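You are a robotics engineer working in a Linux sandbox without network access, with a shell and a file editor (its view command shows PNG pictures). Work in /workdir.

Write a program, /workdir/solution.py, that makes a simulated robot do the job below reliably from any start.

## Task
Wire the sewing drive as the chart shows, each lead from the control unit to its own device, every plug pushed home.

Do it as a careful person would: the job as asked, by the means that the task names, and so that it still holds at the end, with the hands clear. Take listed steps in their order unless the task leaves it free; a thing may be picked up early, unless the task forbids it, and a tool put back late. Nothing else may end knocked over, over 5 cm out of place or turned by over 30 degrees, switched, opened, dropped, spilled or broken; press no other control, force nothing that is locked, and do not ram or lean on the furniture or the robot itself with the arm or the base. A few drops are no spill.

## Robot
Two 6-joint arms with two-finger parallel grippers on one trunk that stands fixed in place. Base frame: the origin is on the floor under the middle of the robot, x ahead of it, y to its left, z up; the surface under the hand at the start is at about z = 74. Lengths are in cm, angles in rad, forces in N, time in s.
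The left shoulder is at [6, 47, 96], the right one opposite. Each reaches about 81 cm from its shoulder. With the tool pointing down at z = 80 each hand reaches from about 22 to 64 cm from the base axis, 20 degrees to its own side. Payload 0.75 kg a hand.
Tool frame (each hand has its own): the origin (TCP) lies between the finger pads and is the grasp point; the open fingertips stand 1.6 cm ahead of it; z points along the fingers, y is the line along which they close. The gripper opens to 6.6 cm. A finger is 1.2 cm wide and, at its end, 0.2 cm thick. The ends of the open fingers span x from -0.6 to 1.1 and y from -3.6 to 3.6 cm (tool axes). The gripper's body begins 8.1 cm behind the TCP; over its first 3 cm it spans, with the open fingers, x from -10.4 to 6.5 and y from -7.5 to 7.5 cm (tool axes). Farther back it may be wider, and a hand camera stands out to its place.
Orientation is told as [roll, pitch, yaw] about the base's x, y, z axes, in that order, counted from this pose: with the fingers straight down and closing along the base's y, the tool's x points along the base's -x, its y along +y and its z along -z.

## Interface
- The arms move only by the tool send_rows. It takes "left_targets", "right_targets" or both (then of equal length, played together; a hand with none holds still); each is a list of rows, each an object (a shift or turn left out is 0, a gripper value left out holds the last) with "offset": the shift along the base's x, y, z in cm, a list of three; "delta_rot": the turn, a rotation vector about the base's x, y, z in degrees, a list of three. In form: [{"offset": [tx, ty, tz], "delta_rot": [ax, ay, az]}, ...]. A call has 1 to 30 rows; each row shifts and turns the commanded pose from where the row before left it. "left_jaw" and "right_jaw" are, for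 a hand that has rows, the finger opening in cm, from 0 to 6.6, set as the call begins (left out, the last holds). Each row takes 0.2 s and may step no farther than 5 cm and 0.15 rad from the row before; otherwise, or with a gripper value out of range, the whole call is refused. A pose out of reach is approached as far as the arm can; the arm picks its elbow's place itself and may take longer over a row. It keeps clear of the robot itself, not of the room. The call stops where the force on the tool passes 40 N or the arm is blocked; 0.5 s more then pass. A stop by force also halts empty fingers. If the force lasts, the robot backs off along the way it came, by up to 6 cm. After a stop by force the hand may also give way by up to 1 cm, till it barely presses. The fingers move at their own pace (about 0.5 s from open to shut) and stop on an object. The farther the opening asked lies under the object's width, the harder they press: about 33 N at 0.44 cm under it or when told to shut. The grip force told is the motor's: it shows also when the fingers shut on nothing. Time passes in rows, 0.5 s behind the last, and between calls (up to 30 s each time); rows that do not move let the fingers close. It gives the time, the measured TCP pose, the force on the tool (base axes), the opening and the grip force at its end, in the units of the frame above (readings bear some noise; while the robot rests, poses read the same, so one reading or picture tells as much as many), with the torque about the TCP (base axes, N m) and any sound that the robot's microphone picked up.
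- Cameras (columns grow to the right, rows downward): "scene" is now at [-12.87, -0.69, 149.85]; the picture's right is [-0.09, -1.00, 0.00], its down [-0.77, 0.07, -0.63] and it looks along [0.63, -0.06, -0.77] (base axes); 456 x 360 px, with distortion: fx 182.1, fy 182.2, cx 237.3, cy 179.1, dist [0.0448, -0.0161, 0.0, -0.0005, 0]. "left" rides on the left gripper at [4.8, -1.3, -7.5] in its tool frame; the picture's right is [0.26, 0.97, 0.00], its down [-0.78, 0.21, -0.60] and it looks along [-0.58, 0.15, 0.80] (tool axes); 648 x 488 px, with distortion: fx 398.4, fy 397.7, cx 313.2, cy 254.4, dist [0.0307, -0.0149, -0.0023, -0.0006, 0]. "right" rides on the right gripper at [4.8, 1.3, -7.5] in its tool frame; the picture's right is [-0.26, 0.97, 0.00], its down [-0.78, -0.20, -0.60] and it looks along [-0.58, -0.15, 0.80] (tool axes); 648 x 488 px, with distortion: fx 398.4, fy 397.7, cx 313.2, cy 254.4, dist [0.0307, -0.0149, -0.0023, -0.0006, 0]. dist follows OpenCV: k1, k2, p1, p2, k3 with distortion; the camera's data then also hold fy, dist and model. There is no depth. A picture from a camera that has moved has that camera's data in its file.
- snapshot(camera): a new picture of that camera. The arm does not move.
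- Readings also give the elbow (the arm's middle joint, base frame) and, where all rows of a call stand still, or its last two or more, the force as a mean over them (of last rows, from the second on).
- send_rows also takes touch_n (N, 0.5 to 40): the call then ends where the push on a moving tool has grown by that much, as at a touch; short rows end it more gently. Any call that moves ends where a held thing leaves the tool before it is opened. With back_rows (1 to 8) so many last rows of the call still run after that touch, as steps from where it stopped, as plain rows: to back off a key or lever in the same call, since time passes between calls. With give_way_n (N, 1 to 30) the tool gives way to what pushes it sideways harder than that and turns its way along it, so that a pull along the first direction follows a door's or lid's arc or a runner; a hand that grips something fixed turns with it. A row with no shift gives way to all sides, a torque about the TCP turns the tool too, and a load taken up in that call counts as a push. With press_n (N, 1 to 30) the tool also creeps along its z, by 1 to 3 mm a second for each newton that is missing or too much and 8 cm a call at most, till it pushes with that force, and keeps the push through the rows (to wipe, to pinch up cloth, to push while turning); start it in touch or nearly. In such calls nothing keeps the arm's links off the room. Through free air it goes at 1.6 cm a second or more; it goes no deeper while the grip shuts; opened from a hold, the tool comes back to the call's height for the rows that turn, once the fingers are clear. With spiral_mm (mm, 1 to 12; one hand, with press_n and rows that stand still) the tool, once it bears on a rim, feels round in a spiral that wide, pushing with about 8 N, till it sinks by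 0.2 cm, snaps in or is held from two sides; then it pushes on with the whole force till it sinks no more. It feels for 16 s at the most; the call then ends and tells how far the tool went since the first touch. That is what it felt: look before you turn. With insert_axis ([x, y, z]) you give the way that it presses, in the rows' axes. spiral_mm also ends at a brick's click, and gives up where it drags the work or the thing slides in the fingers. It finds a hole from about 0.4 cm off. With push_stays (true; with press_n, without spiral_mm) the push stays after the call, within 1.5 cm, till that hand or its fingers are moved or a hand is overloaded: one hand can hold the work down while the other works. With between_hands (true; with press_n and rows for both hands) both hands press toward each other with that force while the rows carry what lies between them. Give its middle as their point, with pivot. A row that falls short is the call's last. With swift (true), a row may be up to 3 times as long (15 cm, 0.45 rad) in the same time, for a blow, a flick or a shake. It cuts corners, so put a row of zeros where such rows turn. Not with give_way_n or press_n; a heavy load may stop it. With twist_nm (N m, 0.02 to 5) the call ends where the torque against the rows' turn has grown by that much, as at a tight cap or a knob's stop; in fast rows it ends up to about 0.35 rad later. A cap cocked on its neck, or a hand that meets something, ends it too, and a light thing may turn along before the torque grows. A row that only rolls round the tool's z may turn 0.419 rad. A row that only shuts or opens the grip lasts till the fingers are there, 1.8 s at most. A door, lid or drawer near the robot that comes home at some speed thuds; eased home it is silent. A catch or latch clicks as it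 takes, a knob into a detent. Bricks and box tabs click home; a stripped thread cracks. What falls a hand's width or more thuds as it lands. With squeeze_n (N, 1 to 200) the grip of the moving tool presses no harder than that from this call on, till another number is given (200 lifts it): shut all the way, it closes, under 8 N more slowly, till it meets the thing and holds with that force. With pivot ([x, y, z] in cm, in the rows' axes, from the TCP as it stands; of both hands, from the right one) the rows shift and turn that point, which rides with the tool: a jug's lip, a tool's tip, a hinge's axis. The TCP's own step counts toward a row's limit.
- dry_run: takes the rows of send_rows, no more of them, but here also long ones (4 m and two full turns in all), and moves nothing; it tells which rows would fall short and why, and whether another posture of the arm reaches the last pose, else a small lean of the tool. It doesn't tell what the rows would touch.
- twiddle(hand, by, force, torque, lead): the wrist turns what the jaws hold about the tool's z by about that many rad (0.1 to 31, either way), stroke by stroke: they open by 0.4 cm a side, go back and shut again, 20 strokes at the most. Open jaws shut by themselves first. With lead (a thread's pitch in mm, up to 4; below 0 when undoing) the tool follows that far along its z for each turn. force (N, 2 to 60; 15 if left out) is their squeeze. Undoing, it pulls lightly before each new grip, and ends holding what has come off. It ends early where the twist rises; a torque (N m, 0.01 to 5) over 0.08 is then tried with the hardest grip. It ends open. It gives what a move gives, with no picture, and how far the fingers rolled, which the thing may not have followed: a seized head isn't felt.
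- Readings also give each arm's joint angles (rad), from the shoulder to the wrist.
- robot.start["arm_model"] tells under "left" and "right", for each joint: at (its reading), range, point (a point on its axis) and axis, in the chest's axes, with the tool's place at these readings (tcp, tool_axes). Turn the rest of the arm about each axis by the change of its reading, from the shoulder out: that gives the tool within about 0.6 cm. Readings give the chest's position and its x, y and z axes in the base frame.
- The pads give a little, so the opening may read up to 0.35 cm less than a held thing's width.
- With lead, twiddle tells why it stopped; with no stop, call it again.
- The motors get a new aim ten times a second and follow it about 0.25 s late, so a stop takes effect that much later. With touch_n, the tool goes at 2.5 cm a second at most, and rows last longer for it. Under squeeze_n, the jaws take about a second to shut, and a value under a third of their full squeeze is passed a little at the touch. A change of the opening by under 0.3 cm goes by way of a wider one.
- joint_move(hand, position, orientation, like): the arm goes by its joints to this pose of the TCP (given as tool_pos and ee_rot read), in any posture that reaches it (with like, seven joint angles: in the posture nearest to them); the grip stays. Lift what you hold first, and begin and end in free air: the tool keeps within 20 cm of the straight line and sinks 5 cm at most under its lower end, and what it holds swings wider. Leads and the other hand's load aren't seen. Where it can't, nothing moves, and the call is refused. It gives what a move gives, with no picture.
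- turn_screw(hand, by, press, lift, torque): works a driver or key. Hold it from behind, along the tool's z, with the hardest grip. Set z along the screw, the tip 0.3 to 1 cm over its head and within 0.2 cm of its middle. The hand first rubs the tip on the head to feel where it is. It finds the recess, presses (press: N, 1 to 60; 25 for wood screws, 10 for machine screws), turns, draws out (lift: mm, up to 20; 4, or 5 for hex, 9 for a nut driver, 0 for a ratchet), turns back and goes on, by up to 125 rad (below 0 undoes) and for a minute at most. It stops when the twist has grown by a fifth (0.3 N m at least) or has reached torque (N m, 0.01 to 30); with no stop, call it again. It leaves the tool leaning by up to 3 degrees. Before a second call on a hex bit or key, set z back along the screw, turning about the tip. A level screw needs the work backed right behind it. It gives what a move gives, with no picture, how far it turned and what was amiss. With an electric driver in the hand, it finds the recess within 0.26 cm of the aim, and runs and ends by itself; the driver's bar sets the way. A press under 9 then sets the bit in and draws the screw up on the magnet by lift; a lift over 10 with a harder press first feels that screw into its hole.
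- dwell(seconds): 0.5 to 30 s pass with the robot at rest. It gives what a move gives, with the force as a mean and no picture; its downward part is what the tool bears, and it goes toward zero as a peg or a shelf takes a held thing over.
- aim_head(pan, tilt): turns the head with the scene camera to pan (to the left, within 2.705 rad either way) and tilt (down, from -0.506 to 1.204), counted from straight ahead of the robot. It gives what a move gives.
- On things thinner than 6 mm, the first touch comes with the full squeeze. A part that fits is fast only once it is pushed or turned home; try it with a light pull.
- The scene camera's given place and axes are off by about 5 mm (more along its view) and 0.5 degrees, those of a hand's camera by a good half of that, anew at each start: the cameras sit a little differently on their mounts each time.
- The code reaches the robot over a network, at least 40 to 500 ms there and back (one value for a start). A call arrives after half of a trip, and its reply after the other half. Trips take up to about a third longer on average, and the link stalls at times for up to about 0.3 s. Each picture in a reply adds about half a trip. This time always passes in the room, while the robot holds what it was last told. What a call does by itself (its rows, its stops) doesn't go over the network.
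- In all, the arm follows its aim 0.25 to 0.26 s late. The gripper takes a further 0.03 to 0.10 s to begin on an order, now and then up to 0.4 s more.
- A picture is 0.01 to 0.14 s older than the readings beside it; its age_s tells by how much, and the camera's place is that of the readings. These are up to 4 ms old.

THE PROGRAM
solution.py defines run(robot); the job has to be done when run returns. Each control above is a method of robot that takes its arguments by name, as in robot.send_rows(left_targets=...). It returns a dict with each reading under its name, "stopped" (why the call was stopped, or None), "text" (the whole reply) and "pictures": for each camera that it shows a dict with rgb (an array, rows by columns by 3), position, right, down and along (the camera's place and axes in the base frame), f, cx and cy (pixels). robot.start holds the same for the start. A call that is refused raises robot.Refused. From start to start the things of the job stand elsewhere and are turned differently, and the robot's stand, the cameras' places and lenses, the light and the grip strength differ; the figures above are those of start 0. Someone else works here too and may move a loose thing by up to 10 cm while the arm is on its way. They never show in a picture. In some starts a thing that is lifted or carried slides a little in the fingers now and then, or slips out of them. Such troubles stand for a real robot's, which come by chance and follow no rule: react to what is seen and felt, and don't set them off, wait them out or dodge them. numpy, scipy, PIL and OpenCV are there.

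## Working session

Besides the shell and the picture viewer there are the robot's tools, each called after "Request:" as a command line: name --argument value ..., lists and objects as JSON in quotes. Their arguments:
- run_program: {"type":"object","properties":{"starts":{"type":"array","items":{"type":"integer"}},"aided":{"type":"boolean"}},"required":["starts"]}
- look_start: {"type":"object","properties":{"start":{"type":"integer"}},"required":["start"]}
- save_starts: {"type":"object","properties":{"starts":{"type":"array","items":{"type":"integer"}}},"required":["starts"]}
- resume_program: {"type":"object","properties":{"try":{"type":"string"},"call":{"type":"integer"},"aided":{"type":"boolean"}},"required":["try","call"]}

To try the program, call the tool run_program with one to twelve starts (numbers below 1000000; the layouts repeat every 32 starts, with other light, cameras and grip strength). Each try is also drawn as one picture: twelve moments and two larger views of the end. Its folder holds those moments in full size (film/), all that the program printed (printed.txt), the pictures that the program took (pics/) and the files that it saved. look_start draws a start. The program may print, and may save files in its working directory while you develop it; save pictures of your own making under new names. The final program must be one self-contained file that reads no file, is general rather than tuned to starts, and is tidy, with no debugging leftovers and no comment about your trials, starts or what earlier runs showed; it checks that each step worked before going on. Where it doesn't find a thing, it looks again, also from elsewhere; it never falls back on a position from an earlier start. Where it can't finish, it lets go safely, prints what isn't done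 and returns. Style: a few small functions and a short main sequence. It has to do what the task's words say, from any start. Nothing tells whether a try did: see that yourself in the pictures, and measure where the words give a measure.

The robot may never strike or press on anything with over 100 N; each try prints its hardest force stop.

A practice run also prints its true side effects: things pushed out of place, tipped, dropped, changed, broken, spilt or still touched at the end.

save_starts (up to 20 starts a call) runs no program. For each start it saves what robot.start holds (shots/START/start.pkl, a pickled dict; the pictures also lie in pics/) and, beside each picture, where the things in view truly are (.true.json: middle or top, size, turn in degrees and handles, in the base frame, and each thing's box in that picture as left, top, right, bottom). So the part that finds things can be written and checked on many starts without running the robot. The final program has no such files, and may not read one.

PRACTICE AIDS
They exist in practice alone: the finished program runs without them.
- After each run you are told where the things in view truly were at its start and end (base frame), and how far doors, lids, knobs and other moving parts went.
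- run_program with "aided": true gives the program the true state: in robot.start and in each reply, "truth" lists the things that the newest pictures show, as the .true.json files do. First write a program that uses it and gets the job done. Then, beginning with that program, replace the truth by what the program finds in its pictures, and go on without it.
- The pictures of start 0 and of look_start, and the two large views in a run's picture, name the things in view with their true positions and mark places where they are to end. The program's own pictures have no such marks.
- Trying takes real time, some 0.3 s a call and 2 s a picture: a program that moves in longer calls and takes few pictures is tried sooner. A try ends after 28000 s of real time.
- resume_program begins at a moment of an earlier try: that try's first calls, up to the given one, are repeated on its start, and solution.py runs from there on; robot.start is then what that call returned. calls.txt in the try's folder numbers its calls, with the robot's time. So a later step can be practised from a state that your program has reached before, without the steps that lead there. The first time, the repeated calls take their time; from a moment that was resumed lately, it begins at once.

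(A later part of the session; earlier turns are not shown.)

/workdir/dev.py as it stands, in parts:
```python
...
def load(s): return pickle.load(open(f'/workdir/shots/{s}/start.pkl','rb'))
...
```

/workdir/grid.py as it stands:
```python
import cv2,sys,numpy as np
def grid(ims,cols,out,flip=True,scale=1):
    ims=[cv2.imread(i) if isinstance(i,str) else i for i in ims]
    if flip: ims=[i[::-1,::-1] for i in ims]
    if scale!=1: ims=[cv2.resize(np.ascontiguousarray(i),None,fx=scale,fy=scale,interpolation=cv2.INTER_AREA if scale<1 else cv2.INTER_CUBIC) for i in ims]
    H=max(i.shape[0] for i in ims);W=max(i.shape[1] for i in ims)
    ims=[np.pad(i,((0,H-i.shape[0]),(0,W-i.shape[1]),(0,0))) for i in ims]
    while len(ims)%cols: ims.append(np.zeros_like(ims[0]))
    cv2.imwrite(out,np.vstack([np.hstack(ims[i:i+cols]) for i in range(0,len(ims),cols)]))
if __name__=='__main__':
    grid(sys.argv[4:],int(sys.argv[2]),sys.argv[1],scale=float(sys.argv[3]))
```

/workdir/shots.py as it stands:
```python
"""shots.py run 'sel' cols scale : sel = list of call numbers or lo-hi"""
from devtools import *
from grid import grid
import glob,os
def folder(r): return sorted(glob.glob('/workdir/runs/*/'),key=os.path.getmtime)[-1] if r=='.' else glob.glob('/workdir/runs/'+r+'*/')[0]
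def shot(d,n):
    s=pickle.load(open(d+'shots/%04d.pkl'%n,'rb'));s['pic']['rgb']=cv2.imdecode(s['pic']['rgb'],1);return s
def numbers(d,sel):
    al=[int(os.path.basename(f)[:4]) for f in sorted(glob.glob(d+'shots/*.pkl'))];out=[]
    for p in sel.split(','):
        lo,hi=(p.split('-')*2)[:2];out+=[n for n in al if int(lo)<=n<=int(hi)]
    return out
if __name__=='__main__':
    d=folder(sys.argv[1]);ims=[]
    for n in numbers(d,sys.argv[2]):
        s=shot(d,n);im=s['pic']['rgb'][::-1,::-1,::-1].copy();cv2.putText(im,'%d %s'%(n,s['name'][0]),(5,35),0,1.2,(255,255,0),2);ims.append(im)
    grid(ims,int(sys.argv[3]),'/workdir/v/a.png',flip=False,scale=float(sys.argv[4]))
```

```bash
cd /workdir; head -150 runs/013_start2/out.txt | cut -c1-200; ls runs/013_start2 runs/013_start2/film
```

```text
3    look left True (-26.4 8.2 17.2 yaw 156) jump [-2.78 -4.25  1.06 -2.72  4.93  4.34] rt 9
5    look left True (-24.9 9.7 21.4 yaw 165) jump [-0.08 -0.17  0.1   0.77  0.16  0.47] rt 18
7    look left True (-13.1 13.2 8.4 yaw 154) jump [-0.05  0.   -0.13 -0.07  0.12 -0.13] rt 23
9    look left True (-15.9 17.0 14.0 yaw -141) jump [ 0.06 -0.26  0.04 -0.03 -0.05  0.06] rt 30
11    look left True (-9.7 30.1 9.5 yaw -178) jump [-0.04 -0.03 -0.   -0.18 -0.03 -0.09] rt 35
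13    look left True (-15.8 37.8 16.4 yaw 124) jump [-0.03  0.01  0.03 -0.12  0.11 -0.01] rt 40
16    look right True (-25.9 -16.5 15.1 yaw -148) jump [-2.64 -4.51 -0.71 -1.08 -3.54  3.22] rt 51
18    look right True (-25.0 -9.9 20.9 yaw -164) jump [-0.05 -0.01  0.01  0.11 -0.09 -0.02] rt 57
20    look right True (-12.8 -13.2 9.4 yaw -155) jump [ 0.07 -0.07  0.03  0.04 -0.1  -0.06] rt 61
22    look right True (-16.4 -16.7 14.1 yaw 142) jump [ 0.03 -0.1  -0.01 -0.06 -0.07 -0.06] rt 66
24    look right True (-9.6 -30.1 9.4 yaw 178) jump [-0.04  0.   -0.01  0.02 -0.16 -0.02] rt 71
26    look right True (-16.0 -38.0 16.4 yaw -124) jump [ 0.02 -0.09  0.02 -0.09  0.01  0.2 ] rt 75
29    look left True (-15.1 38.0 20.0 yaw -179) jump [ 0.08 -0.04 -0.02  0.04  0.03  0.07] rt 80
31    look left True (-15.4 20.9 20.9 yaw -179) jump [ 0.01 -0.01  0.05 -0.09 -0.01  0.11] rt 84
33    look left True (-14.7 6.9 20.7 yaw -179) jump [ 0.   -0.05  0.01  0.05 -0.04  0.11] rt 89
36    look right True (-15.3 -13.3 19.5 yaw 178) jump [-0.02 -0.01  0.02  0.04 -0.05 -0.  ] rt 98
38    look right True (-14.2 -28.0 21.4 yaw 179) jump [-0.04 -0.05  0.05  0.09 -0.3  -0.06] rt 102
38 CHECKPOINT
38    plugs [('y', '(-6.0 -38.1 0.8 yaw -90)', 0.81), ('y', '(-9.7 -37.6 0.8 yaw -90)', 0.75), ('r', '(-10.6 -9.1 0.7 yaw 109)', 0.85), ('r', '(-7.2 -7.6 0.7 yaw 109)', 0.81), ('b', '(-9.1 13.8 0.7 ya
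38 JOB right white cost 0.3 grasp 0.2 -0.10 pitch 40 False from (-21.4 7.1 0.8 yaw 100) to -8.40
42    look right False (-20.8 5.9 4.6 yaw -79) jump [ 0.04 -0.03 -0.01 -0.03 -0.07 -0.01] rt 116
42 hover fit 0.50 [-0.09  0.1  -0.04 -0.26 -0.03  2.64] vs truth [0.14 0.05 0.01] pitch 0.3 yaw -0.3
47 down [ 0.29  0.18  0.41  0.83 -0.63 -0.31] width 1.36
50    look right True (-8.4 -7.9 7.6 yaw -179) jump [-0.02 -0.03 -0.02 -0.07 -0.07  0.02] rt 137
50 hold fit True 0.83 [ 0.02  0.02  0.03 -0.04 -1.42 -0.9 ] vs truth [0.08 0.01 0.  ] pitch -3.0 yaw -0.2 1.35
53    look right True (-5.5 -8.5 4.8 yaw -179) jump [-0.04 -0.    0.01  0.01 -0.07 -0.01] rt 143
53 hold fit True 0.68 [ 0.02 -0.01 -0.01 -0.12  0.11 -0.24] vs truth [0.1  0.02 0.  ] pitch 1.3 yaw -0.3 1.35
59 at rim [-0.06 -0.01  0.04  0.02  0.22  0.01] room 0.43 [ -9.  -10.9   2.9]
60   push 1.00 [-0.76  0.02  0.04  0.03  0.04  0.2 ] [-10.4 -12.5   3.3] None False
61   push 1.00 [-0.5   0.02  0.01  0.12  0.08 -0.09] [-16.3 -16.6   7.4] None False
62   push 1.00 [-0.32  0.04  0.01 -0.02  0.16 -0.4 ] [-19.6 -17.9   9.1] None False
63   push 1.00 [-0.29  0.05  0.01 -0.01  0.16 -0.52] [-18.8 -18.7   9.9] None False
64   push 3.00 [-0.07  0.05  0.01  0.33  0.16 -0.35] [-12.2  -7.7   6.4] None False
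65   push 3.00 [-0.05  0.05  0.01  0.29  0.05 -0.38] [-12.5  -7.8   7.6] None False
66   push 5.00 [-0.03  0.04 -0.01  0.14 -0.05 -0.19] [-18.4 -15.4   6.5] None False
67   push 7.00 [ 0.11  0.05 -0.01  0.22 -0.22 -0.11] [-14.8  -9.6   5. ] None True
71    look right True (-4.3 -8.4 8.5 yaw -179) jump [-0.06 -0.06  0.02  0.01  0.02  0.09] rt 170
71 home fit white 0.75 [ 0.01  0.03  0.01 -0.57  0.75  0.02]
71 HOME white -8.40
71 CHECKPOINT
74    look left True (-19.9 5.1 16.6 yaw -178) jump [ 0.07  0.    0.05 -0.14  0.13  0.21] rt 180
74    plugs [('y', '(-6.0 -38.1 0.8 yaw -90)', 0.81), ('y', '(-9.7 -37.6 0.8 yaw -90)', 0.75), ('r', '(-10.6 -9.1 0.7 yaw 109)', 0.85), ('r', '(-7.2 -7.6 0.7 yaw 109)', 0.81), ('b', '(-9.1 14.0 0.7 ya
74 JOB right white cost 0.6 grasp 0.2 -0.10 pitch 40 False from (-17.5 7.2 0.8 yaw 90) to -39.50
79    look right False (-17.2 5.9 4.2 yaw -90) jump [ 0.02 -0.05 -0.01 -0.08 -0.02 -0.07] rt 192
79 hover fit 0.76 [ 0.    0.05 -0.08 -0.55 -0.82 -0.33] vs truth [ 0.22 -0.   -0.03] pitch 0.5 yaw -0.3
84 down [-0.06  0.04  0.02  0.12 -0.08  0.23] width 1.34
87    look right True (-7.7 -38.4 7.8 yaw -162) jump [-0.05  0.01 -0.03 -0.06 -0.06  0.1 ] rt 216
87 hold fit True 0.42 [-0.02  0.01 -0.02 -0.05 -0.07  0.09] vs truth [ 0.07  0.06 -0.06] pitch -1.8 yaw -0.2 1.34
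90    look right False (-5.8 -38.9 4.0 yaw -162) jump [-0.06 -0.01 -0.01  0.05 -0.02 -0.04] rt 226
90 hold fit False 0.76 [ 0.14 -0.04 -0.05 -0.11 -0.67  0.58] vs truth [ 0.16 -0.01 -0.08] pitch -0.2 yaw 0.0 1.34
96 at rim [ 0.06  0.01 -0.01 -0.03  0.01  0.  ] room 0.41 [-7.8 -1.9  5.3]
97   push 1.00 [-0.56  0.02 -0.   -0.13  0.19 -0.13] [-10.4  -3.5   5.2] None False
98   push 1.00 [-0.24  0.03 -0.04 -0.09  0.29 -0.36] [-16.9  -5.1   8.2] None False
99   push 1.00 [-0.21  0.03 -0.04 -0.09  0.29 -0.36] [-16.1  -4.5   9.7] None False
100   push 3.00 [-0.14  0.03 -0.05  0.03  0.21 -0.29] [-18.   -5.    7.4] None False
101   push 5.00 [-0.07  0.03 -0.01  0.1   0.11 -0.43] [-16.9  -4.3   6. ] None False
102   push 7.00 [ 0.13  0.02 -0.05  0.2   0.05 -0.02] [-17.9  -4.2   5.9] None True
106    look right True (-4.2 -38.1 8.1 yaw -163) jump [-0.06  0.01 -0.01  0.04 -0.03 -0.04] rt 251
106 home fit white 0.81 [-0.02  0.05 -0.02  3.62 -0.19 -1.04]
106 HOME white -39.50
106 CHECKPOINT
109    look left True (-11.2 11.4 17.1 yaw -179) jump [ 0.04 -0.04  0.02  0.07 -0.02  0.13] rt 259
109    plugs [('y', '(-6.0 -38.1 0.8 yaw -90)', 0.81), ('y', '(-9.7 -37.6 0.8 yaw -90)', 0.75), ('r', '(-10.6 -9.1 0.7 yaw 109)', 0.85), ('r', '(-7.2 -7.6 0.7 yaw 109)', 0.81), ('b', '(-5.5 15.3 0.7 y
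109 JOB left blue cost 1.8 grasp 0.8 -0.10 pitch 40 False from (-5.5 15.3 0.7 yaw -69) to 0.00
113    look left True (-6.0 16.1 4.7 yaw 109) jump [ 0.02 -0.04  0.02 -0.19 -0.08 -0.01] rt 268
113 hover fit 0.97 [ 0.02 -0.07 -0.04 -0.32 -0.21  2.15] vs truth [ 0.13  0.03 -0.04] pitch -0.4 yaw 0.2
118 down [ 0.03 -0.01 -0.    0.03  0.14  0.11] width 1.90
121    look left True (-9.6 -0.4 6.2 yaw 177) jump [ 0.04  0.    0.05 -0.09  0.04 -0.03] rt 289
121 hold fit True 0.88 [-0.09  0.04  0.08  0.27 -1.12  1.63] vs truth [-0.04  0.05  0.03] pitch 3.7 yaw 0.1 1.88
124    look left True (-6.1 -0.1 4.2 yaw 178) jump [ 0.05  0.01  0.04 -0.06  0.01  0.01] rt 294
124 hold fit True 0.80 [ 0.02  0.02  0.02 -0.03 -0.09  0.31] vs truth [-0.04  0.04 -0.01] pitch -0.3 yaw 0.2 1.88
130 at rim [-0.12 -0.13 -0.08  0.08  0.03 -0.21] room 0.34 [-8.4 13.   3.7]
131   push 1.00 [-1.07 -0.03  0.   -0.21 -0.03  0.16] [-9.4 14.3  5.1] None False
132   push 1.00 [-0.74 -0.04  0.02 -0.35  0.13  0.39] [-12.3  15.8   5.5] None False
133   push 1.00 [-0.62 -0.06  0.   -0.47  0.28  0.58] [-16.6  19.8   9.2] None False
134   push 3.00 [-0.48 -0.06  0.01  0.03  0.34  0.68] [-20.3  21.2   9.4] None False
135   push 5.00 [-0.45 -0.06  0.01  0.02  0.34  0.67] [-17.5  13.1   8.5] None False
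136   push 7.00 [-0.18 -0.03  0.03  0.07  0.11  0.12] [-19.2  18.6   7.4] None True
140    look left True (-4.5 0.2 7.9 yaw 178) jump [ 0.02  0.    0.04 -0.01  0.04 -0.01] rt 310
140 home fit blue 0.82 [-0.13 -0.01  0.05  0.08  0.66 -0.94]
140 HOME blue 0.00
140 CHECKPOINT
143    look left True (-23.6 36.7 19.2 yaw 179) jump [-0.02 -0.04  0.02  0.01 -0.06  0.17] rt 317
143    plugs [('y', '(-6.0 -38.1 0.8 yaw -90)', 0.81), ('y', '(-9.7 -37.6 0.8 yaw -90)', 0.75), ('r', '(-10.6 -9.1 0.7 yaw 109)', 0.85), ('r', '(-7.2 -7.6 0.7 yaw 109)', 0.81), ('b', '(-9.1 14.0 0.7 y
143 JOB left green cost 4.1 grasp 0.2 -0.10 pitch 35 False from (-22.5 39.5 0.8 yaw 70) to -4.20
147    look left False (-22.6 38.8 4.3 yaw -109) jump [ 0.05  0.04 -0.02 -0.04 -0.1   0.  ] rt 325
147 hover fit 0.87 [ 0.06  0.09 -0.1  -0.4   1.39  2.35] vs truth [ 0.09  0.01 -0.05] pitch 0.8 yaw 0.4
152 down [-0.1   0.09 -0.1   0.03  0.07  0.27] width 1.35
154    look left True (-9.9 -3.9 6.4 yaw -172) jump [ 0.03  0.    0.04 -0.01 -0.05  0.02] rt 340
154 hold fit True 0.82 [-0.06  0.04 -0.01 -0.08 -1.72  0.81] vs truth [-0.02  0.    0.02] pitch -1.0 yaw -0.4 1.35
157    look left True (-7.5 -3.8 4.3 yaw -173) jump [ 0.01 -0.    0.03  0.04  0.05 -0.02] rt 345
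157 hold fit True 0.92 [ 0.    0.   -0.01 -0.17  0.4   0.32] vs truth [0.06 0.01 0.04] pitch 1.5 yaw -0.8 1.35
163 at rim [0.08 0.12 0.   0.08 0.19 0.11] room 0.33 [-8.8 14.2  3.9]
164   push 1.00 [-2.53  0.07  0.03  0.02 -0.11 -0.27] [-7.1 10.2  4.4] None False
165   push 1.00 [-1.92  0.01  0.01 -0.1  -0.19 -0.06] [-11.7  16.3   5. ] None False
166   push 1.00 [-1.48  0.    0.03 -0.16  0.02  0.02] [-11.9  17.3   4.4] None False
167   push 1.00 [-1.19 -0.01  0.04 -0.37  0.28  0.33] [-15.9  20.2   7. ] None False
168   push 1.00 [-1.07 -0.07 -0.04 -0.3   0.49  0.51] [-19.5  23.1   8.4] None False
169   push 3.00 [-1.04 -0.1  -0.08  0.1   0.82  0.87] [-17.9  16.8  10.1] None False
170   push 5.00 [-1.03 -0.11 -0.08  0.02  0.69  0.83] [-18.9  16.4   8.1] None False
171   push 7.00 [-1.   -0.1  -0.08 -0.02  0.56  0.76] [-14.9   7.3   7.2] None False
172   push 9.00 [-0.99 -0.09 -0.09  0.13  0.39  0.7 ] [-13.6   4.1   5.4] None False
173   push 11.00 [-0.97 -0.08 -0.09  0.13  0.26  0.5 ] [-17.2   5.2   5.6] None False
174   push 13.00 [-0.49  0.01  0.    0.17 -0.3  -0.09] [-11.5   2.4   0.6] None False
175   push 13.00 [-0.06  0.06  0.01  0.52 -0.64 -0.62] [-21.3  18.8   1. ] None True
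179    look left True (-4.3 -3.5 7.9 yaw -174) jump [ 0.    0.01  0.01 -0.04  0.06  0.02] rt 372
179 home fit green 0.83 [-0.09  0.04  0.01  1.26 -0.96 -0.83]
179 HOME green -4.20
179 CHECKPOINT
182    look left True (-11.0 11.4 18.6 yaw 178) jump [-0.03 -0.02  0.01 -0.   -0.04  0.08] rt 403
182    plugs [('y', '(-6.0 -38.1 0.8 yaw -90)', 0.81), ('y', '(-9.7 -37.6 0.8 yaw -90)', 0.75), ('r', '(-10.6 -9.1 0.7 yaw 109)', 0.85), ('r', '(-7.2 -7.6 0.7 yaw 109)', 0.81), ('b', '(-6.3 9.0 0.7 ya
182 JOB right blue cost 4.5 grasp 3.6 -0.10 pitch 40 False from (-6.3 9.0 0.7 yaw 50) to -20.00
187    look right True (-6.6 7.5 3.9 yaw -130) jump [-0.02 -0.06 -0.02  0.03 -0.13 -0.02] rt 413
187 hover fit 0.88 [ 0.05 -0.04 -0.04  0.33 -0.22 -3.97] vs truth [ 0.12 -0.03 -0.04] pitch -0.4 yaw 0.0
192 down [ 0.03  0.01  0.03  0.03 -0.16 -0.12] width 1.90
194    look right True (-7.5 -19.8 8.2 yaw 179) jump [-0.05  0.01 -0.02  0.02 -0.02  0.09] rt 437
194 hold fit True 0.87 [-0.01  0.02  0.06 -0.28 -0.03 -0.14] vs truth [ 0.    0.   -0.04] pitch -4.2 yaw -0.5 1.90
197    look right True (-6.1 -19.8 4.1 yaw -179) jump [-0.01  0.01  0.01 -0.04  0.01 -0.06] rt 448
197 hold fit True 0.76 [ 0.    0.   -0.01  0.14 -0.05  0.43] vs truth [-0.01 -0.01  0.06] pitch -0.3 yaw 0.5 1.90
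203 at rim [-0.09  0.1  -0.01  0.19  0.07  0.11] room 0.31 [-6.7 -5.8  3.5]
204   push 1.00 [-1.06  0.02  0.01 -0.11  0.16  0.09] [-8.8 -6.7  4. ] None False
205   push 1.00 [-0.64  0.09 -0.    0.06  0.18 -0.13] [-12.1  -8.5   6.6] None False
206   push 1.00 [-0.46  0.11  0.02  0.06  0.25 -0.43] [-19.5 -11.5  11.1] None False
207   push 1.00 [-0.32  0.16 -0.06  0.07  0.45 -0.73] [-20.2 -13.9  12. ] None False
208   push 3.00 [ 0.05  0.11 -0.06  0.04  0.12 -0.56] [-14.7  -5.4   6.7] None True
212    look right True (-4.2 -19.7 8.4 yaw 179) jump [-0.05 -0.05  0.04  0.02  0.02 -0.02] rt 487
212 home fit blue 0.84 [ 0.01  0.04 -0.05 -0.14 -0.64 -0.69]
212 HOME blue -20.00
212 CHECKPOINT
215    look left True (-20.6 16.5 17.0 yaw -179) jump [ 0.04 -0.08 -0.02  0.18  0.15  0.16] rt 513
217    look left True (-14.8 21.2 21.1 yaw -179) jump [-0.01  0.02  0.02  0.    0.03  0.04] rt 517
217    plugs [('y', '(-6.0 -38.1 0.8 yaw -90)', 0.81), ('y', '(-9.7 -37.6 0.8 yaw -90)', 0.75), ('r', '(-10.6 -9.1 0.7 yaw 109)', 0.85), ('r', '(-7.2 -7.6 0.7 yaw 109)', 0.81), ('g', '(-15.9 6.8 0.8 y
217 JOB right green cost 0.6 grasp 0.2 -0.10 pitch 40 False from (-15.9 6.8 0.8 yaw 90) to -30.50
222    look right False (-15.7 5.8 4.5 yaw -89) jump [ 0.06 -0.01  0.    0.14 -0.03 -0.11] rt 527
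222 hover fit 0.90 [ 0.04  0.11 -0.13  0.64 -1.47  0.94] vs truth [ 0.16  0.03 -0.08] pitch -0.6 yaw -0.0
227 down [-0.02 -0.08  0.04 -0.11  0.28 -0.15] width 1.36
230    look right True (-10.1 -29.6 7.8 yaw -161) jump [-0.03  0.01 -0.03 -0.07 -0.04 -0.04] rt 557
230 hold fit True 0.61 [-0.01 -0.   -0.02 -0.08 -1.29 -0.55] vs truth [ 0.04 -0.02 -0.13] pitch -4.1 yaw -0.2 1.37
233    look right False (-7.8 -30.1 4.2 yaw -162) jump [-0.07  0.04  0.02  0.07 -0.06  0.04] rt 569
233 hold fit False 0.81 [-0.01  0.02  0.02  0.23 -0.13  0.04] vs truth [-0.01  0.03 -0.03] pitch -0.3 yaw 1.0 1.37
239 at rim [-0.11 -0.02 -0.13  0.05  0.14  0.24] room 0.52 [-6.9 -5.6  4.3]
240   push 1.00 [-2.76  0.13  0.12  0.01  0.04  0.33] [-7.9 -6.5  3.9] None False
241   push 1.00 [-2.19  0.04  0.03 -0.17  0.04  0.22] [-7.7 -5.4  4. ] None False
242   push 1.00 [-1.72  0.05 -0.   -0.14  0.02 -0.04] [-12.7  -6.5   6.1] None False
243   push 1.00 [-1.38  0.08  0.02 -0.25  0.11  0.19] [-11.   -5.7   4.1] None False
244   push 1.00 [-1.05  0.07  0.01 -0.22  0.1   0.04] [-14.5  -7.1   6.3] None False
245   push 1.00 [-0.91  0.1  -0.01  0.04  0.03 -0.54] [-19.3  -9.1   9.4] None False
246   push 3.00 [-0.72  0.11  0.   -0.03  0.22 -0.62] [-18.4  -6.6   8.7] None False
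247   push 3.00 [-0.52  0.1  -0.01 -0.05  0.22 -0.56] [-18.7  -6.2   9.3] None False
248   push 3.00 [-0.31  0.06 -0.02 -0.11  0.21 -0.37] [-18.2  -7.1   7.2] None False
runs/013_start2:
calls.txt
ck_106.pkl
ck_140.pkl
ck_179.pkl
ck_212.pkl
ck_255.pkl
ck_274.pkl
ck_306.pkl
ck_324.pkl
ck_355.pkl
ck_377.pkl
ck_38.pkl
ck_409.pkl
ck_433.pkl
ck_493.pkl
ck_527.pkl
ck_71.pkl
film
film.png
out.txt
pics
printed.txt
shots
solution.py

runs/013_start2/film:
00_0s.png
01_35s.png
02_63s.png
03_107s.png
04_136s.png
05_198s.png
06_250s.png
07_367s.png
08_467s.png
09_653s.png
10_770s.png
11_889s.png
```

View /workdir/runs/013_start2/film.png

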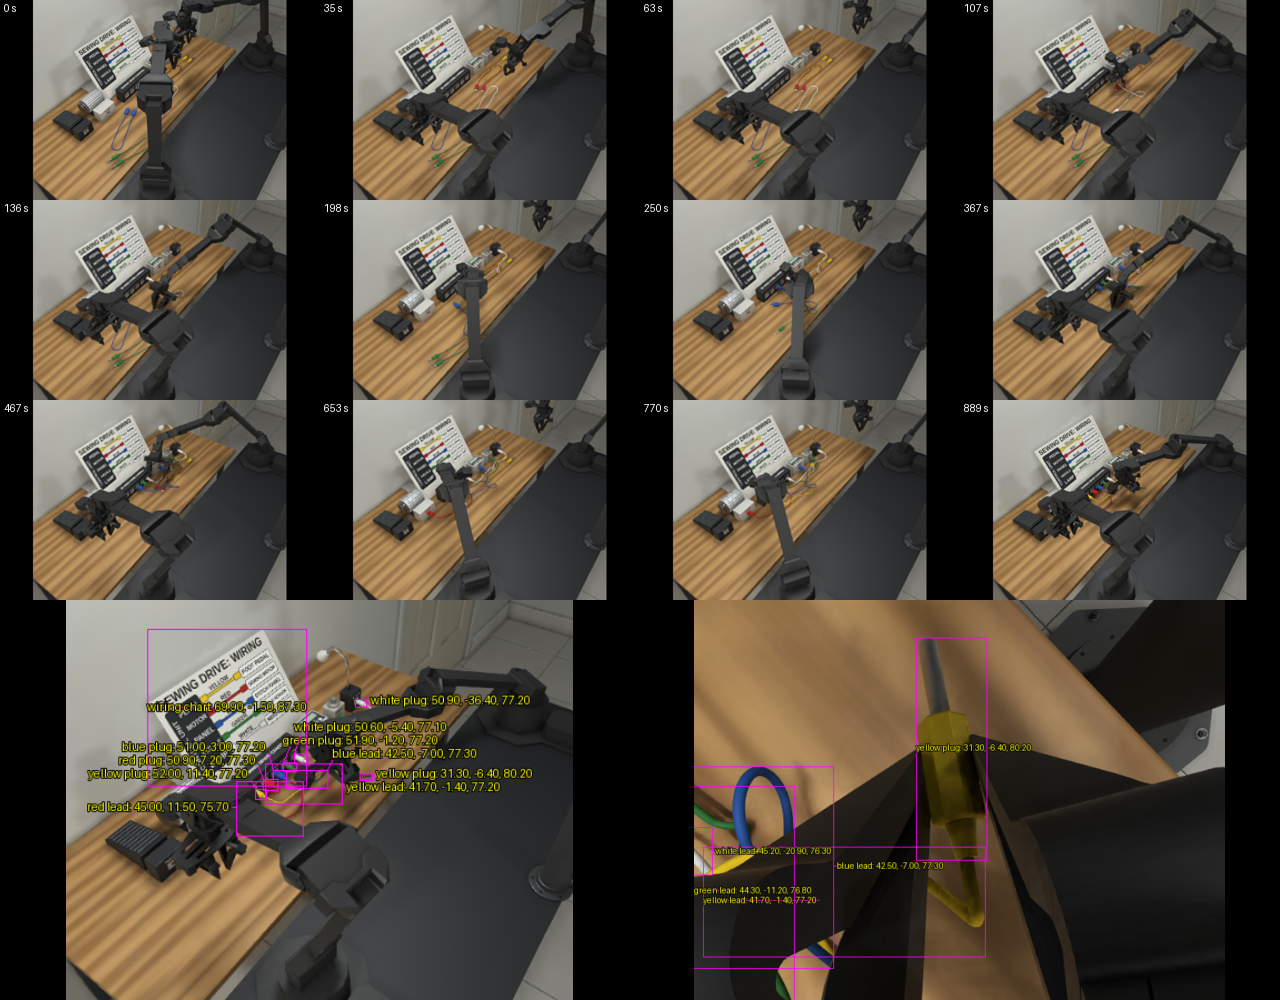

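```bash
cd /workdir; sed -n '255,295p;540,550p' runs/013_start2/calls.txt | cut -c1-260; cat runs/013_start2/printed.txt | head -30; python3 shots.py 013 258,263,274,278,285,306,310,317,324 3 0.8
```

```text
255 398.9 s snapshot
256 413.9 s send_rows
257 415.3 s send_rows
258 415.4 s snapshot
259 429.5 s send_rows
260 433.2 s send_rows
261 434.2 s send_rows
262 435.2 s send_rows
263 435.3 s snapshot
264 436.8 s send_rows
265 437.6 s send_rows
266 438.4 s send_rows
267 439.2 s send_rows
268 440.6 s send_rows
269 441.4 s send_rows
270 442.9 s send_rows
271 444.6 s send_rows
272 448.2 s send_rows
273 450.8 s send_rows
274 450.8 s snapshot
275 467.1 s send_rows
276 468.1 s send_rows
277 469.3 s send_rows
278 469.4 s snapshot
279 471.1 s send_rows
280 471.9 s send_rows
281 472.7 s send_rows
282 473.5 s send_rows
283 474.9 s send_rows
284 478.3 s send_rows
285 478.4 s snapshot
286 482.0 s send_rows
287 482.7 s send_rows
288 483.5 s send_rows
289 487.6 s send_rows
290 489.2 s send_rows
291 492.6 s send_rows
292 494.0 s send_rows
293 495.5 s send_rows
294 495.6 s snapshot
295 498.1 s send_rows
540 875.1 s send_rows
541 875.9 s send_rows
542 877.3 s send_rows
543 882.2 s send_rows
544 882.3 s snapshot
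545 886.0 s send_rows
546 886.8 s send_rows
547 889.0 s send_rows
the fingers did not close on the red plug alone
the right arm was stopped in row 1 (right hand): the arm was blocked; the commanded pose is now the measured one
the yellow plug sits too awkwardly in the fingers
the right arm was out of reach
Traceback (most recent call last):
  File "/tmp/lib_all.py", line 1266, in wire_all
    place.do(job)
    ~~~~~~~~^^^^^
  File "/tmp/lib_all.py", line 1233, in do
    self.put_down(arm, lead, hold, job.spot)
    ~~~~~~~~~~~~~^^^^^^^^^^^^^^^^^^^^^^^^^^^
  File "/tmp/lib_all.py", line 1172, in put_down
    arm.go(shifted(goal, 0.6 * Z))
    ~~~~~~^^^^^^^^^^^^^^^^^^^^^^^^
  File "/tmp/lib_all.py", line 705, in go
    self.follow(line(self.tool(), goal, stride))
    ~~~~~~~~~~~^^^^^^^^^^^^^^^^^^^^^^^^^^^^^^^^^
  File "/tmp/lib_all.py", line 701, in follow
    raise Trouble(f"the {self.name} arm was {stopped}")
lib.Trouble: the right arm was out of reach

During handling of the above exception, another exception occurred:

Traceback (most recent call last):
  File "/workdir/devrun.py", line 38, in run
    try: L.run(robot)
```

View /workdir/v/a.png

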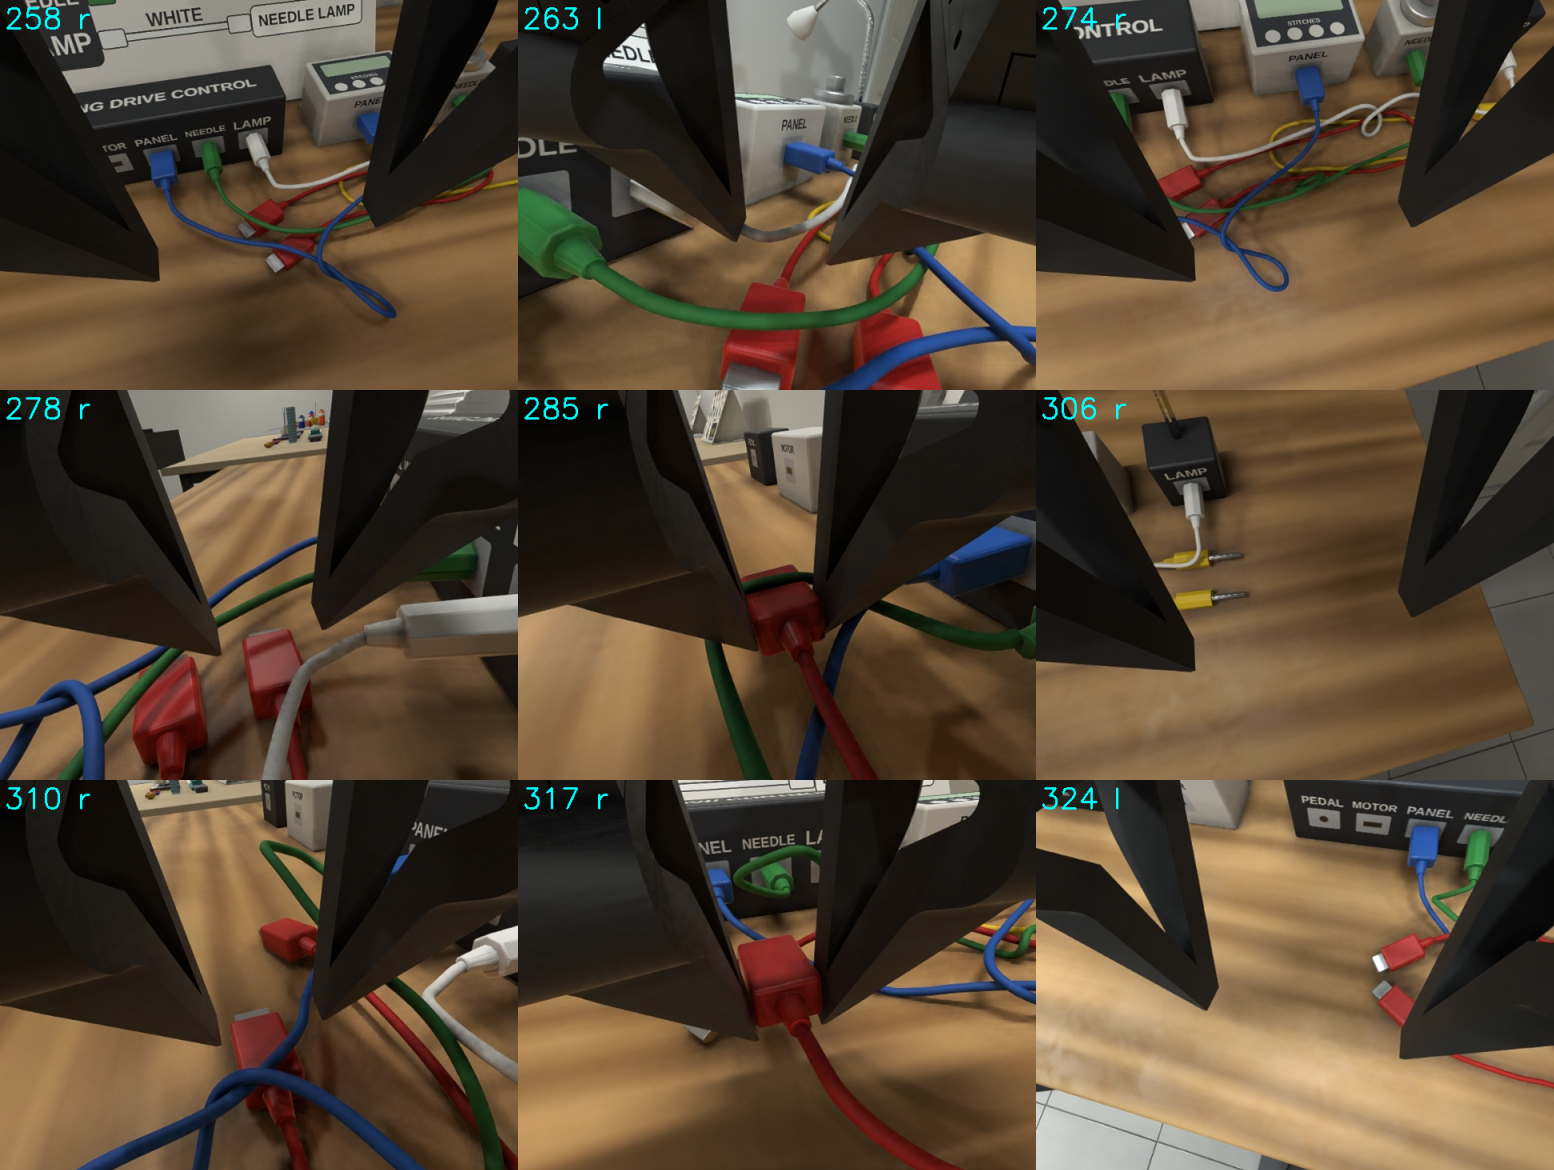

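```bash
cd /workdir; cat plot.py | head -30; cat dev.py | head -40; ls shots/0 shots/0/pics; python3 - <<'E'
import json,glob,numpy as np
for s in range(16):
    T={}
    for f in glob.glob(f'/workdir/shots/{s}/**/*.true.json',recursive=True):
        d=json.load(open(f)); d=d if isinstance(d,list) else d.get('things',d)
        for t in d: T[(t['name'],tuple(t['centre']))]=t
    ch=[t for t in T.values() if t['name']=='wiring chart']
    o=np.array(ch[0]['centre'])*[1,1,0]+[-17.4,4.5,74]
    print(s,o[:2],' '.join('%s(%.0f,%.0f|%.0f)'%(t['name'][0],*(np.array(t['centre'])-o)[:2],(t['yaw']+270)%360-180) for t in sorted(T.values(),key=lambda t:t['name']) if t['name'].endswith('plug')))
E
```

```text
import numpy as np,cv2
def panel(series,w=900,h=200,title=''):
    im=np.full((h,w,3),255,np.uint8);al=np.concatenate([np.asarray(s)[:,1] if np.ndim(s)==2 else s for s in series]);lo,hi=np.nanmin(al),np.nanmax(al);hi=max(hi,lo+1e-9)
    xs=[np.asarray(s)[:,0] if np.ndim(s)==2 else np.arange(len(s)) for s in series];x0=min(x.min() for x in xs);x1=max(x.max() for x in xs)
    stp=10**np.floor(np.log10((hi-lo)/2));stp*=(5 if (hi-lo)/stp>14 else 2 if (hi-lo)/stp>7 else 1)
    Y=lambda v:(h-8-(v-lo)/(hi-lo)*(h-16))
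    for g in np.arange(np.ceil(lo/stp),hi/stp)*stp:
        cv2.line(im,(0,int(Y(g))),(w,int(Y(g))),(215,215,215));cv2.putText(im,'%.4g'%g,(0,int(Y(g))),0,.4,(0,0,0))
    for s,x,c in zip(series,xs,[(200,0,0),(0,0,220),(0,150,0),(150,0,150),(0,150,150),(0,0,0)]):
        y=np.asarray(s)[:,1] if np.ndim(s)==2 else np.asarray(s)
        p=np.c_[50+(x-x0)/(x1-x0)*(w-55),Y(y)].astype(np.int32);cv2.polylines(im,[p],False,c,1,cv2.LINE_AA)
        for k in p: cv2.circle(im,tuple(map(int,k)),1,c,-1)
    cv2.putText(im,title,(60,12),0,.45,(0,0,0));cv2.rectangle(im,(0,0),(w-1,h-1),(0,0,0));return im
def save(rows,out='/workdir/v/a.png'): cv2.imwrite(out,np.vstack([np.hstack(r) for r in rows]))
import pickle,cv2,numpy as np,json,glob
from scipy.spatial.transform import Rotation as Rot
def load(s): return pickle.load(open(f'/workdir/shots/{s}/start.pkl','rb'))
def things(s):
    T={}
    for c in ['scene','left','right']:
        for t in json.load(open(f'/workdir/shots/{s}/pics/000_{c}.true.json'))['things']:
            T[(t['name'],tuple(t['centre']))]=t
    return list(T.values())
def camRT(p): 
    R=np.array([p['right'],p['down'],p['along']]).T
    u,_,vt=np.linalg.svd(R)
    return u@vt,np.array(p['position'],float)
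def proj(p,R,t,X):
    c=(X-t)@R
    x=c[...,0]/c[...,2];y=c[...,1]/c[...,2]
    k1,k2,p1,p2,k3=p.get('dist',np.zeros(5)); r2=x*x+y*y
    g=1+r2*(k1+r2*(k2+r2*k3))
    return np.stack([p['f']*(x*g+2*p1*x*y+p2*(r2+2*x*x))+p['cx'],p.get('fy',p['f'])*(y*g+p1*(r2+2*y*y)+2*p2*x*y)+p['cy']],-1)
def warp(p,R,t,X):
    uv=proj(p,R,t,X).astype(np.float32)
    return cv2.remap(p['rgb'],uv[...,0],uv[...,1],cv2.INTER_CUBIC)
shots/0:
pics
start.pkl

shots/0/pics:
000_left.json
000_left.png
000_left.true.json
000_right.json
000_right.png
000_right.true.json
000_scene.json
000_scene.png
000_scene.true.json
0 [47.5 -7. ] b(-6,12|-123) b(-2,10|-123) g(-20,45|100) g(-16,46|100) r(-22,-23|116) r(-19,-22|115) w(-10,0|52) w(-7,-2|52) y(-11,-30|-98) y(-8,-30|-98)
1 [47.5  3. ] b(-13,14|-99) b(-10,14|-96) g(-10,44|73) g(-7,43|74) r(-17,-8|73) r(-11,-8|94) w(-16,2|92) w(-12,2|92) y(-6,-36|-67) y(-2,-36|-66)
2 [52.5  3. ] b(-9,14|-68) b(-6,15|-68) g(-22,40|72) g(-19,39|72) r(-11,-9|113) r(-7,-8|113) w(-21,7|103) w(-18,8|103) y(-10,-39|-95) y(-6,-39|-95)Traceback (most recent call last):
  File "<stdin>", line 8, in <module>
IndexError: list index out of range
```

```bash
cd /workdir; cat > solution.py <<'E'
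import time
def run(robot):
    t0=time.time()
    for k in range(6):
        r=robot.send_rows(left_targets=[{"offset":[0,0,0.2*(-1)**k]}]*10)
        print(k,r['t'],round(time.time()%10000,1))
    r=robot.dwell(seconds=10);print('dwell',round(time.time()%10000,1))
    for k in range(3):
        robot.snapshot(camera='left');print('snap',round(time.time()%10000,1))
E
```

```text
(no output)
```

Request:
run_program --starts '[0,1,2,3]' --aided true

```text
start 0: the program ran to its end; ended at 29 s after 10 calls; force stops 0; side effects: none; picture: runs/014_start0/film.png
truly, at the start (base frame, cm): yellow lead middle [39.9, -23.1, 74.3]; yellow plug middle [36.1, -36.6, 74.7], turned 172.0 degrees; yellow plug middle [39.9, -37.1, 74.7], turned 172.0 degrees; red lead middle [32.7, -40.9, 74.3]; red plug middle [25.5, -30.2, 74.7], turned 26.0 degrees; red plug middle [28.9, -28.5, 74.7], turned 25.0 degrees; blue lead middle [45.7, 16.1, 74.3]; blue plug middle [42.0, 4.8, 74.7], turned 147.0 degrees; blue plug middle [45.2, 2.8, 74.7], turned 147.0 degrees; green lead middle [32.2, 25.0, 74.3]; green plug middle [28.0, 38.3, 74.7], turned 10.0 degrees; green plug middle [31.8, 39.0, 74.7], turned 10.0 degrees; white lead middle [31.1, -18.2, 74.3]; white plug middle [37.5, -7.0, 74.7], turned -38.0 degrees; white plug middle [40.5, -9.3, 74.7], turned -38.0 degrees; wiring chart middle [64.9, -11.5, 87.3], turned -90.0 degrees
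truly, at the end (base frame, cm): yellow lead middle [39.9, -23.1, 74.3]; yellow plug middle [36.1, -36.6, 74.7], turned 172.0 degrees; yellow plug middle [39.9, -37.1, 74.7], turned 172.0 degrees; red lead middle [32.7, -40.9, 74.3]; red plug middle [25.5, -30.2, 74.7], turned 26.0 degrees; red plug middle [28.9, -28.5, 74.7], turned 25.0 degrees; blue lead middle [45.7, 16.1, 74.3]; blue plug middle [42.0, 4.8, 74.7], turned 147.0 degrees; blue plug middle [45.2, 2.8, 74.7], turned 147.0 degrees; green lead middle [32.2, 25.0, 74.3]; green plug middle [28.0, 38.3, 74.7], turned 10.0 degrees; green plug middle [31.8, 39.0, 74.7], turned 10.0 degrees; white lead middle [31.1, -18.2, 74.3]; white plug middle [37.5, -7.0, 74.7], turned -38.0 degrees; white plug middle [40.5, -9.3, 74.7], turned -38.0 degrees; wiring chart middle [64.9, -11.5, 87.3], turned -90.0 degrees
0 2.8 6081.4
1 5.5 6085.1
2 8.3 6087.8
3 11.2 6089.6
4 14.0 6091.7
5 16.8 6094.0
dwell 6101.1
snap 6103.0
snap 6104.7
snap 6106.6

start 1: the program ran to its end; ended at 29 s after 10 calls; force stops 0; side effects: none; picture: runs/014_start1/film.png
truly, at the start (base frame, cm): yellow lead middle [38.9, -20.2, 74.4]; yellow plug middle [41.8, -33.2, 74.7], turned -157.0 degrees; yellow plug middle [45.5, -33.0, 74.7], turned -156.0 degrees; red lead middle [32.6, -17.7, 74.3]; red plug middle [30.8, -5.4, 74.7], turned -17.0 degrees; red plug middle [36.5, -4.7, 74.7], turned 4.0 degrees; blue lead middle [37.3, 30.2, 74.4]; blue plug middle [34.6, 17.3, 74.7], turned 171.0 degrees; blue plug middle [37.5, 17.2, 74.7], turned 174.0 degrees; green lead middle [34.8, 33.6, 74.3]; green plug middle [37.2, 47.5, 74.7], turned -17.0 degrees; green plug middle [40.7, 46.0, 74.8], turned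 -16.0 degrees; white lead middle [28.8, -5.9, 74.3]; white plug middle [32.0, 4.8, 74.7], turned 2.0 degrees; white plug middle [35.8, 5.0, 74.7], turned 2.0 degrees; wiring chart middle [64.9, -1.5, 87.3], turned -90.0 degrees
truly, at the end (base frame, cm): yellow lead middle [38.9, -20.2, 74.4]; yellow plug middle [41.8, -33.2, 74.7], turned -157.0 degrees; yellow plug middle [45.5, -33.0, 74.7], turned -156.0 degrees; red lead middle [32.6, -17.7, 74.3]; red plug middle [30.8, -5.4, 74.7], turned -17.0 degrees; red plug middle [36.5, -4.7, 74.7], turned 4.0 degrees; blue lead middle [37.3, 30.2, 74.4]; blue plug middle [34.6, 17.3, 74.7], turned 171.0 degrees; blue plug middle [37.5, 17.2, 74.7], turned 174.0 degrees; green lead middle [34.8, 33.6, 74.3]; green plug middle [37.2, 47.5, 74.7], turned -17.0 degrees; green plug middle [40.7, 46.0, 74.8], turned -16.0 degrees; white lead middle [28.8, -5.9, 74.3]; white plug middle [32.0, 4.8, 74.7], turned 2.0 degrees; white plug middle [35.8, 5.0, 74.7], turned 2.0 degrees; wiring chart middle [64.9, -1.5, 87.3], turned -90.0 degrees
0 2.7 6080.8
1 5.6 6083.2
2 8.4 6086.2
3 11.3 6088.2
4 14.1 6090.5
5 16.9 6092.8
dwell 6099.9
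snap 6101.9
snap 6103.6
snap 6105.4

start 2: the program ran to its end; ended at 27 s after 10 calls; force stops 0; side effects: none; picture: runs/014_start2/film.png
truly, at the start (base frame, cm): yellow lead middle [45.7, -22.1, 74.3]; yellow plug middle [42.6, -35.7, 74.7], turned 175.0 degrees; yellow plug middle [46.4, -36.0, 74.7], turned 175.0 degrees; red lead middle [45.3, -17.8, 74.5]; red plug middle [41.8, -6.1, 74.7], turned 23.0 degrees; red plug middle [45.3, -4.6, 74.7], turned 23.0 degrees; blue lead middle [40.3, 29.5, 74.3]; blue plug middle [43.5, 16.7, 74.7], turned -158.0 degrees; blue plug middle [47.0, 18.2, 74.7], turned -158.0 degrees; green lead middle [27.8, 29.7, 74.3]; green plug middle [30.4, 43.4, 74.7], turned -18.0 degrees; green plug middle [34.0, 42.2, 74.7], turned -18.0 degrees; white lead middle [35.7, -2.1, 74.3]; white plug middle [31.1, 10.0, 74.7], turned 13.0 degrees; white plug middle [34.8, 10.8, 74.7], turned 13.0 degrees; wiring chart middle [69.9, -1.5, 87.3], turned -90.0 degrees
truly, at the end (base frame, cm): yellow lead middle [45.7, -22.1, 74.3]; yellow plug middle [42.6, -35.7, 74.7], turned 175.0 degrees; yellow plug middle [46.4, -36.0, 74.7], turned 175.0 degrees; red lead middle [45.3, -17.8, 74.5]; red plug middle [41.8, -6.1, 74.7], turned 23.0 degrees; red plug middle [45.3, -4.6, 74.7], turned 23.0 degrees; blue lead middle [40.3, 29.5, 74.3]; blue plug middle [43.5, 16.7, 74.7], turned -158.0 degrees; blue plug middle [47.0, 18.2, 74.7], turned -158.0 degrees; green lead middle [27.8, 29.7, 74.3]; green plug middle [30.4, 43.4, 74.7], turned -18.0 degrees; green plug middle [34.0, 42.2, 74.7], turned -18.0 degrees; white lead middle [35.7, -2.1, 74.3]; white plug middle [31.1, 10.0, 74.7], turned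 13.0 degrees; white plug middle [34.8, 10.8, 74.7], turned 13.0 degrees; wiring chart middle [69.9, -1.5, 87.3], turned -90.0 degrees
0 2.8 6081.9
1 5.5 6085.5
2 8.1 6087.9
3 10.7 6089.8
4 13.3 6091.8
5 15.9 6093.6
dwell 6099.9
snap 6101.7
snap 6103.1
snap 6104.5

start 3: the program ran to its end; ended at 27 s after 10 calls; force stops 0; side effects: none; picture: runs/014_start3/film.png
truly, at the start (base frame, cm): yellow lead middle [48.4, -23.1, 74.3]; yellow plug middle [46.0, -36.6, 74.7], turned 172.0 degrees; yellow plug middle [49.7, -37.1, 74.7], turned 172.0 degrees; red lead middle [32.1, -34.4, 74.3]; red plug middle [28.6, -21.9, 74.7], turned 7.0 degrees; red plug middle [32.4, -21.5, 74.7], turned 7.0 degrees; blue lead middle [47.3, 29.6, 74.3]; blue plug middle [41.0, 18.0, 74.7], turned 160.0 degrees; blue plug middle [44.6, 16.7, 74.7], turned 160.0 degrees; green lead middle [38.7, 26.7, 74.3]; green plug middle [36.2, 39.8, 74.7], turned 15.0 degrees; green plug middle [39.9, 40.8, 74.7], turned 15.0 degrees; white lead middle [36.2, -6.9, 74.3]; white plug middle [28.8, 3.7, 74.7], turned 26.0 degrees; white plug middle [32.3, 5.4, 74.7], turned 26.0 degrees
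truly, at the end (base frame, cm): yellow lead middle [48.4, -23.1, 74.3]; yellow plug middle [46.0, -36.6, 74.7], turned 172.0 degrees; yellow plug middle [49.7, -37.1, 74.7], turned 172.0 degrees; red lead middle [32.1, -34.4, 74.3]; red plug middle [28.6, -21.9, 74.7], turned 7.0 degrees; red plug middle [32.4, -21.5, 74.7], turned 7.0 degrees; blue lead middle [47.3, 29.6, 74.3]; blue plug middle [41.0, 18.0, 74.7], turned 160.0 degrees; blue plug middle [44.6, 16.7, 74.7], turned 160.0 degrees; green lead middle [38.7, 26.7, 74.3]; green plug middle [36.2, 39.8, 74.7], turned 15.0 degrees; green plug middle [39.9, 40.8, 74.7], turned 15.0 degrees; white lead middle [36.2, -6.9, 74.3]; white plug middle [28.8, 3.7, 74.7], turned 26.0 degrees; white plug middle [32.3, 5.4, 74.7], turned 26.0 degrees
0 2.7 6082.4
1 5.4 6084.9
2 8.0 6087.6
3 10.7 6089.2
4 13.3 6091.3
5 15.9 6093.2
dwell 6098.6
snap 6100.1
snap 6101.6
snap 6103.3
```

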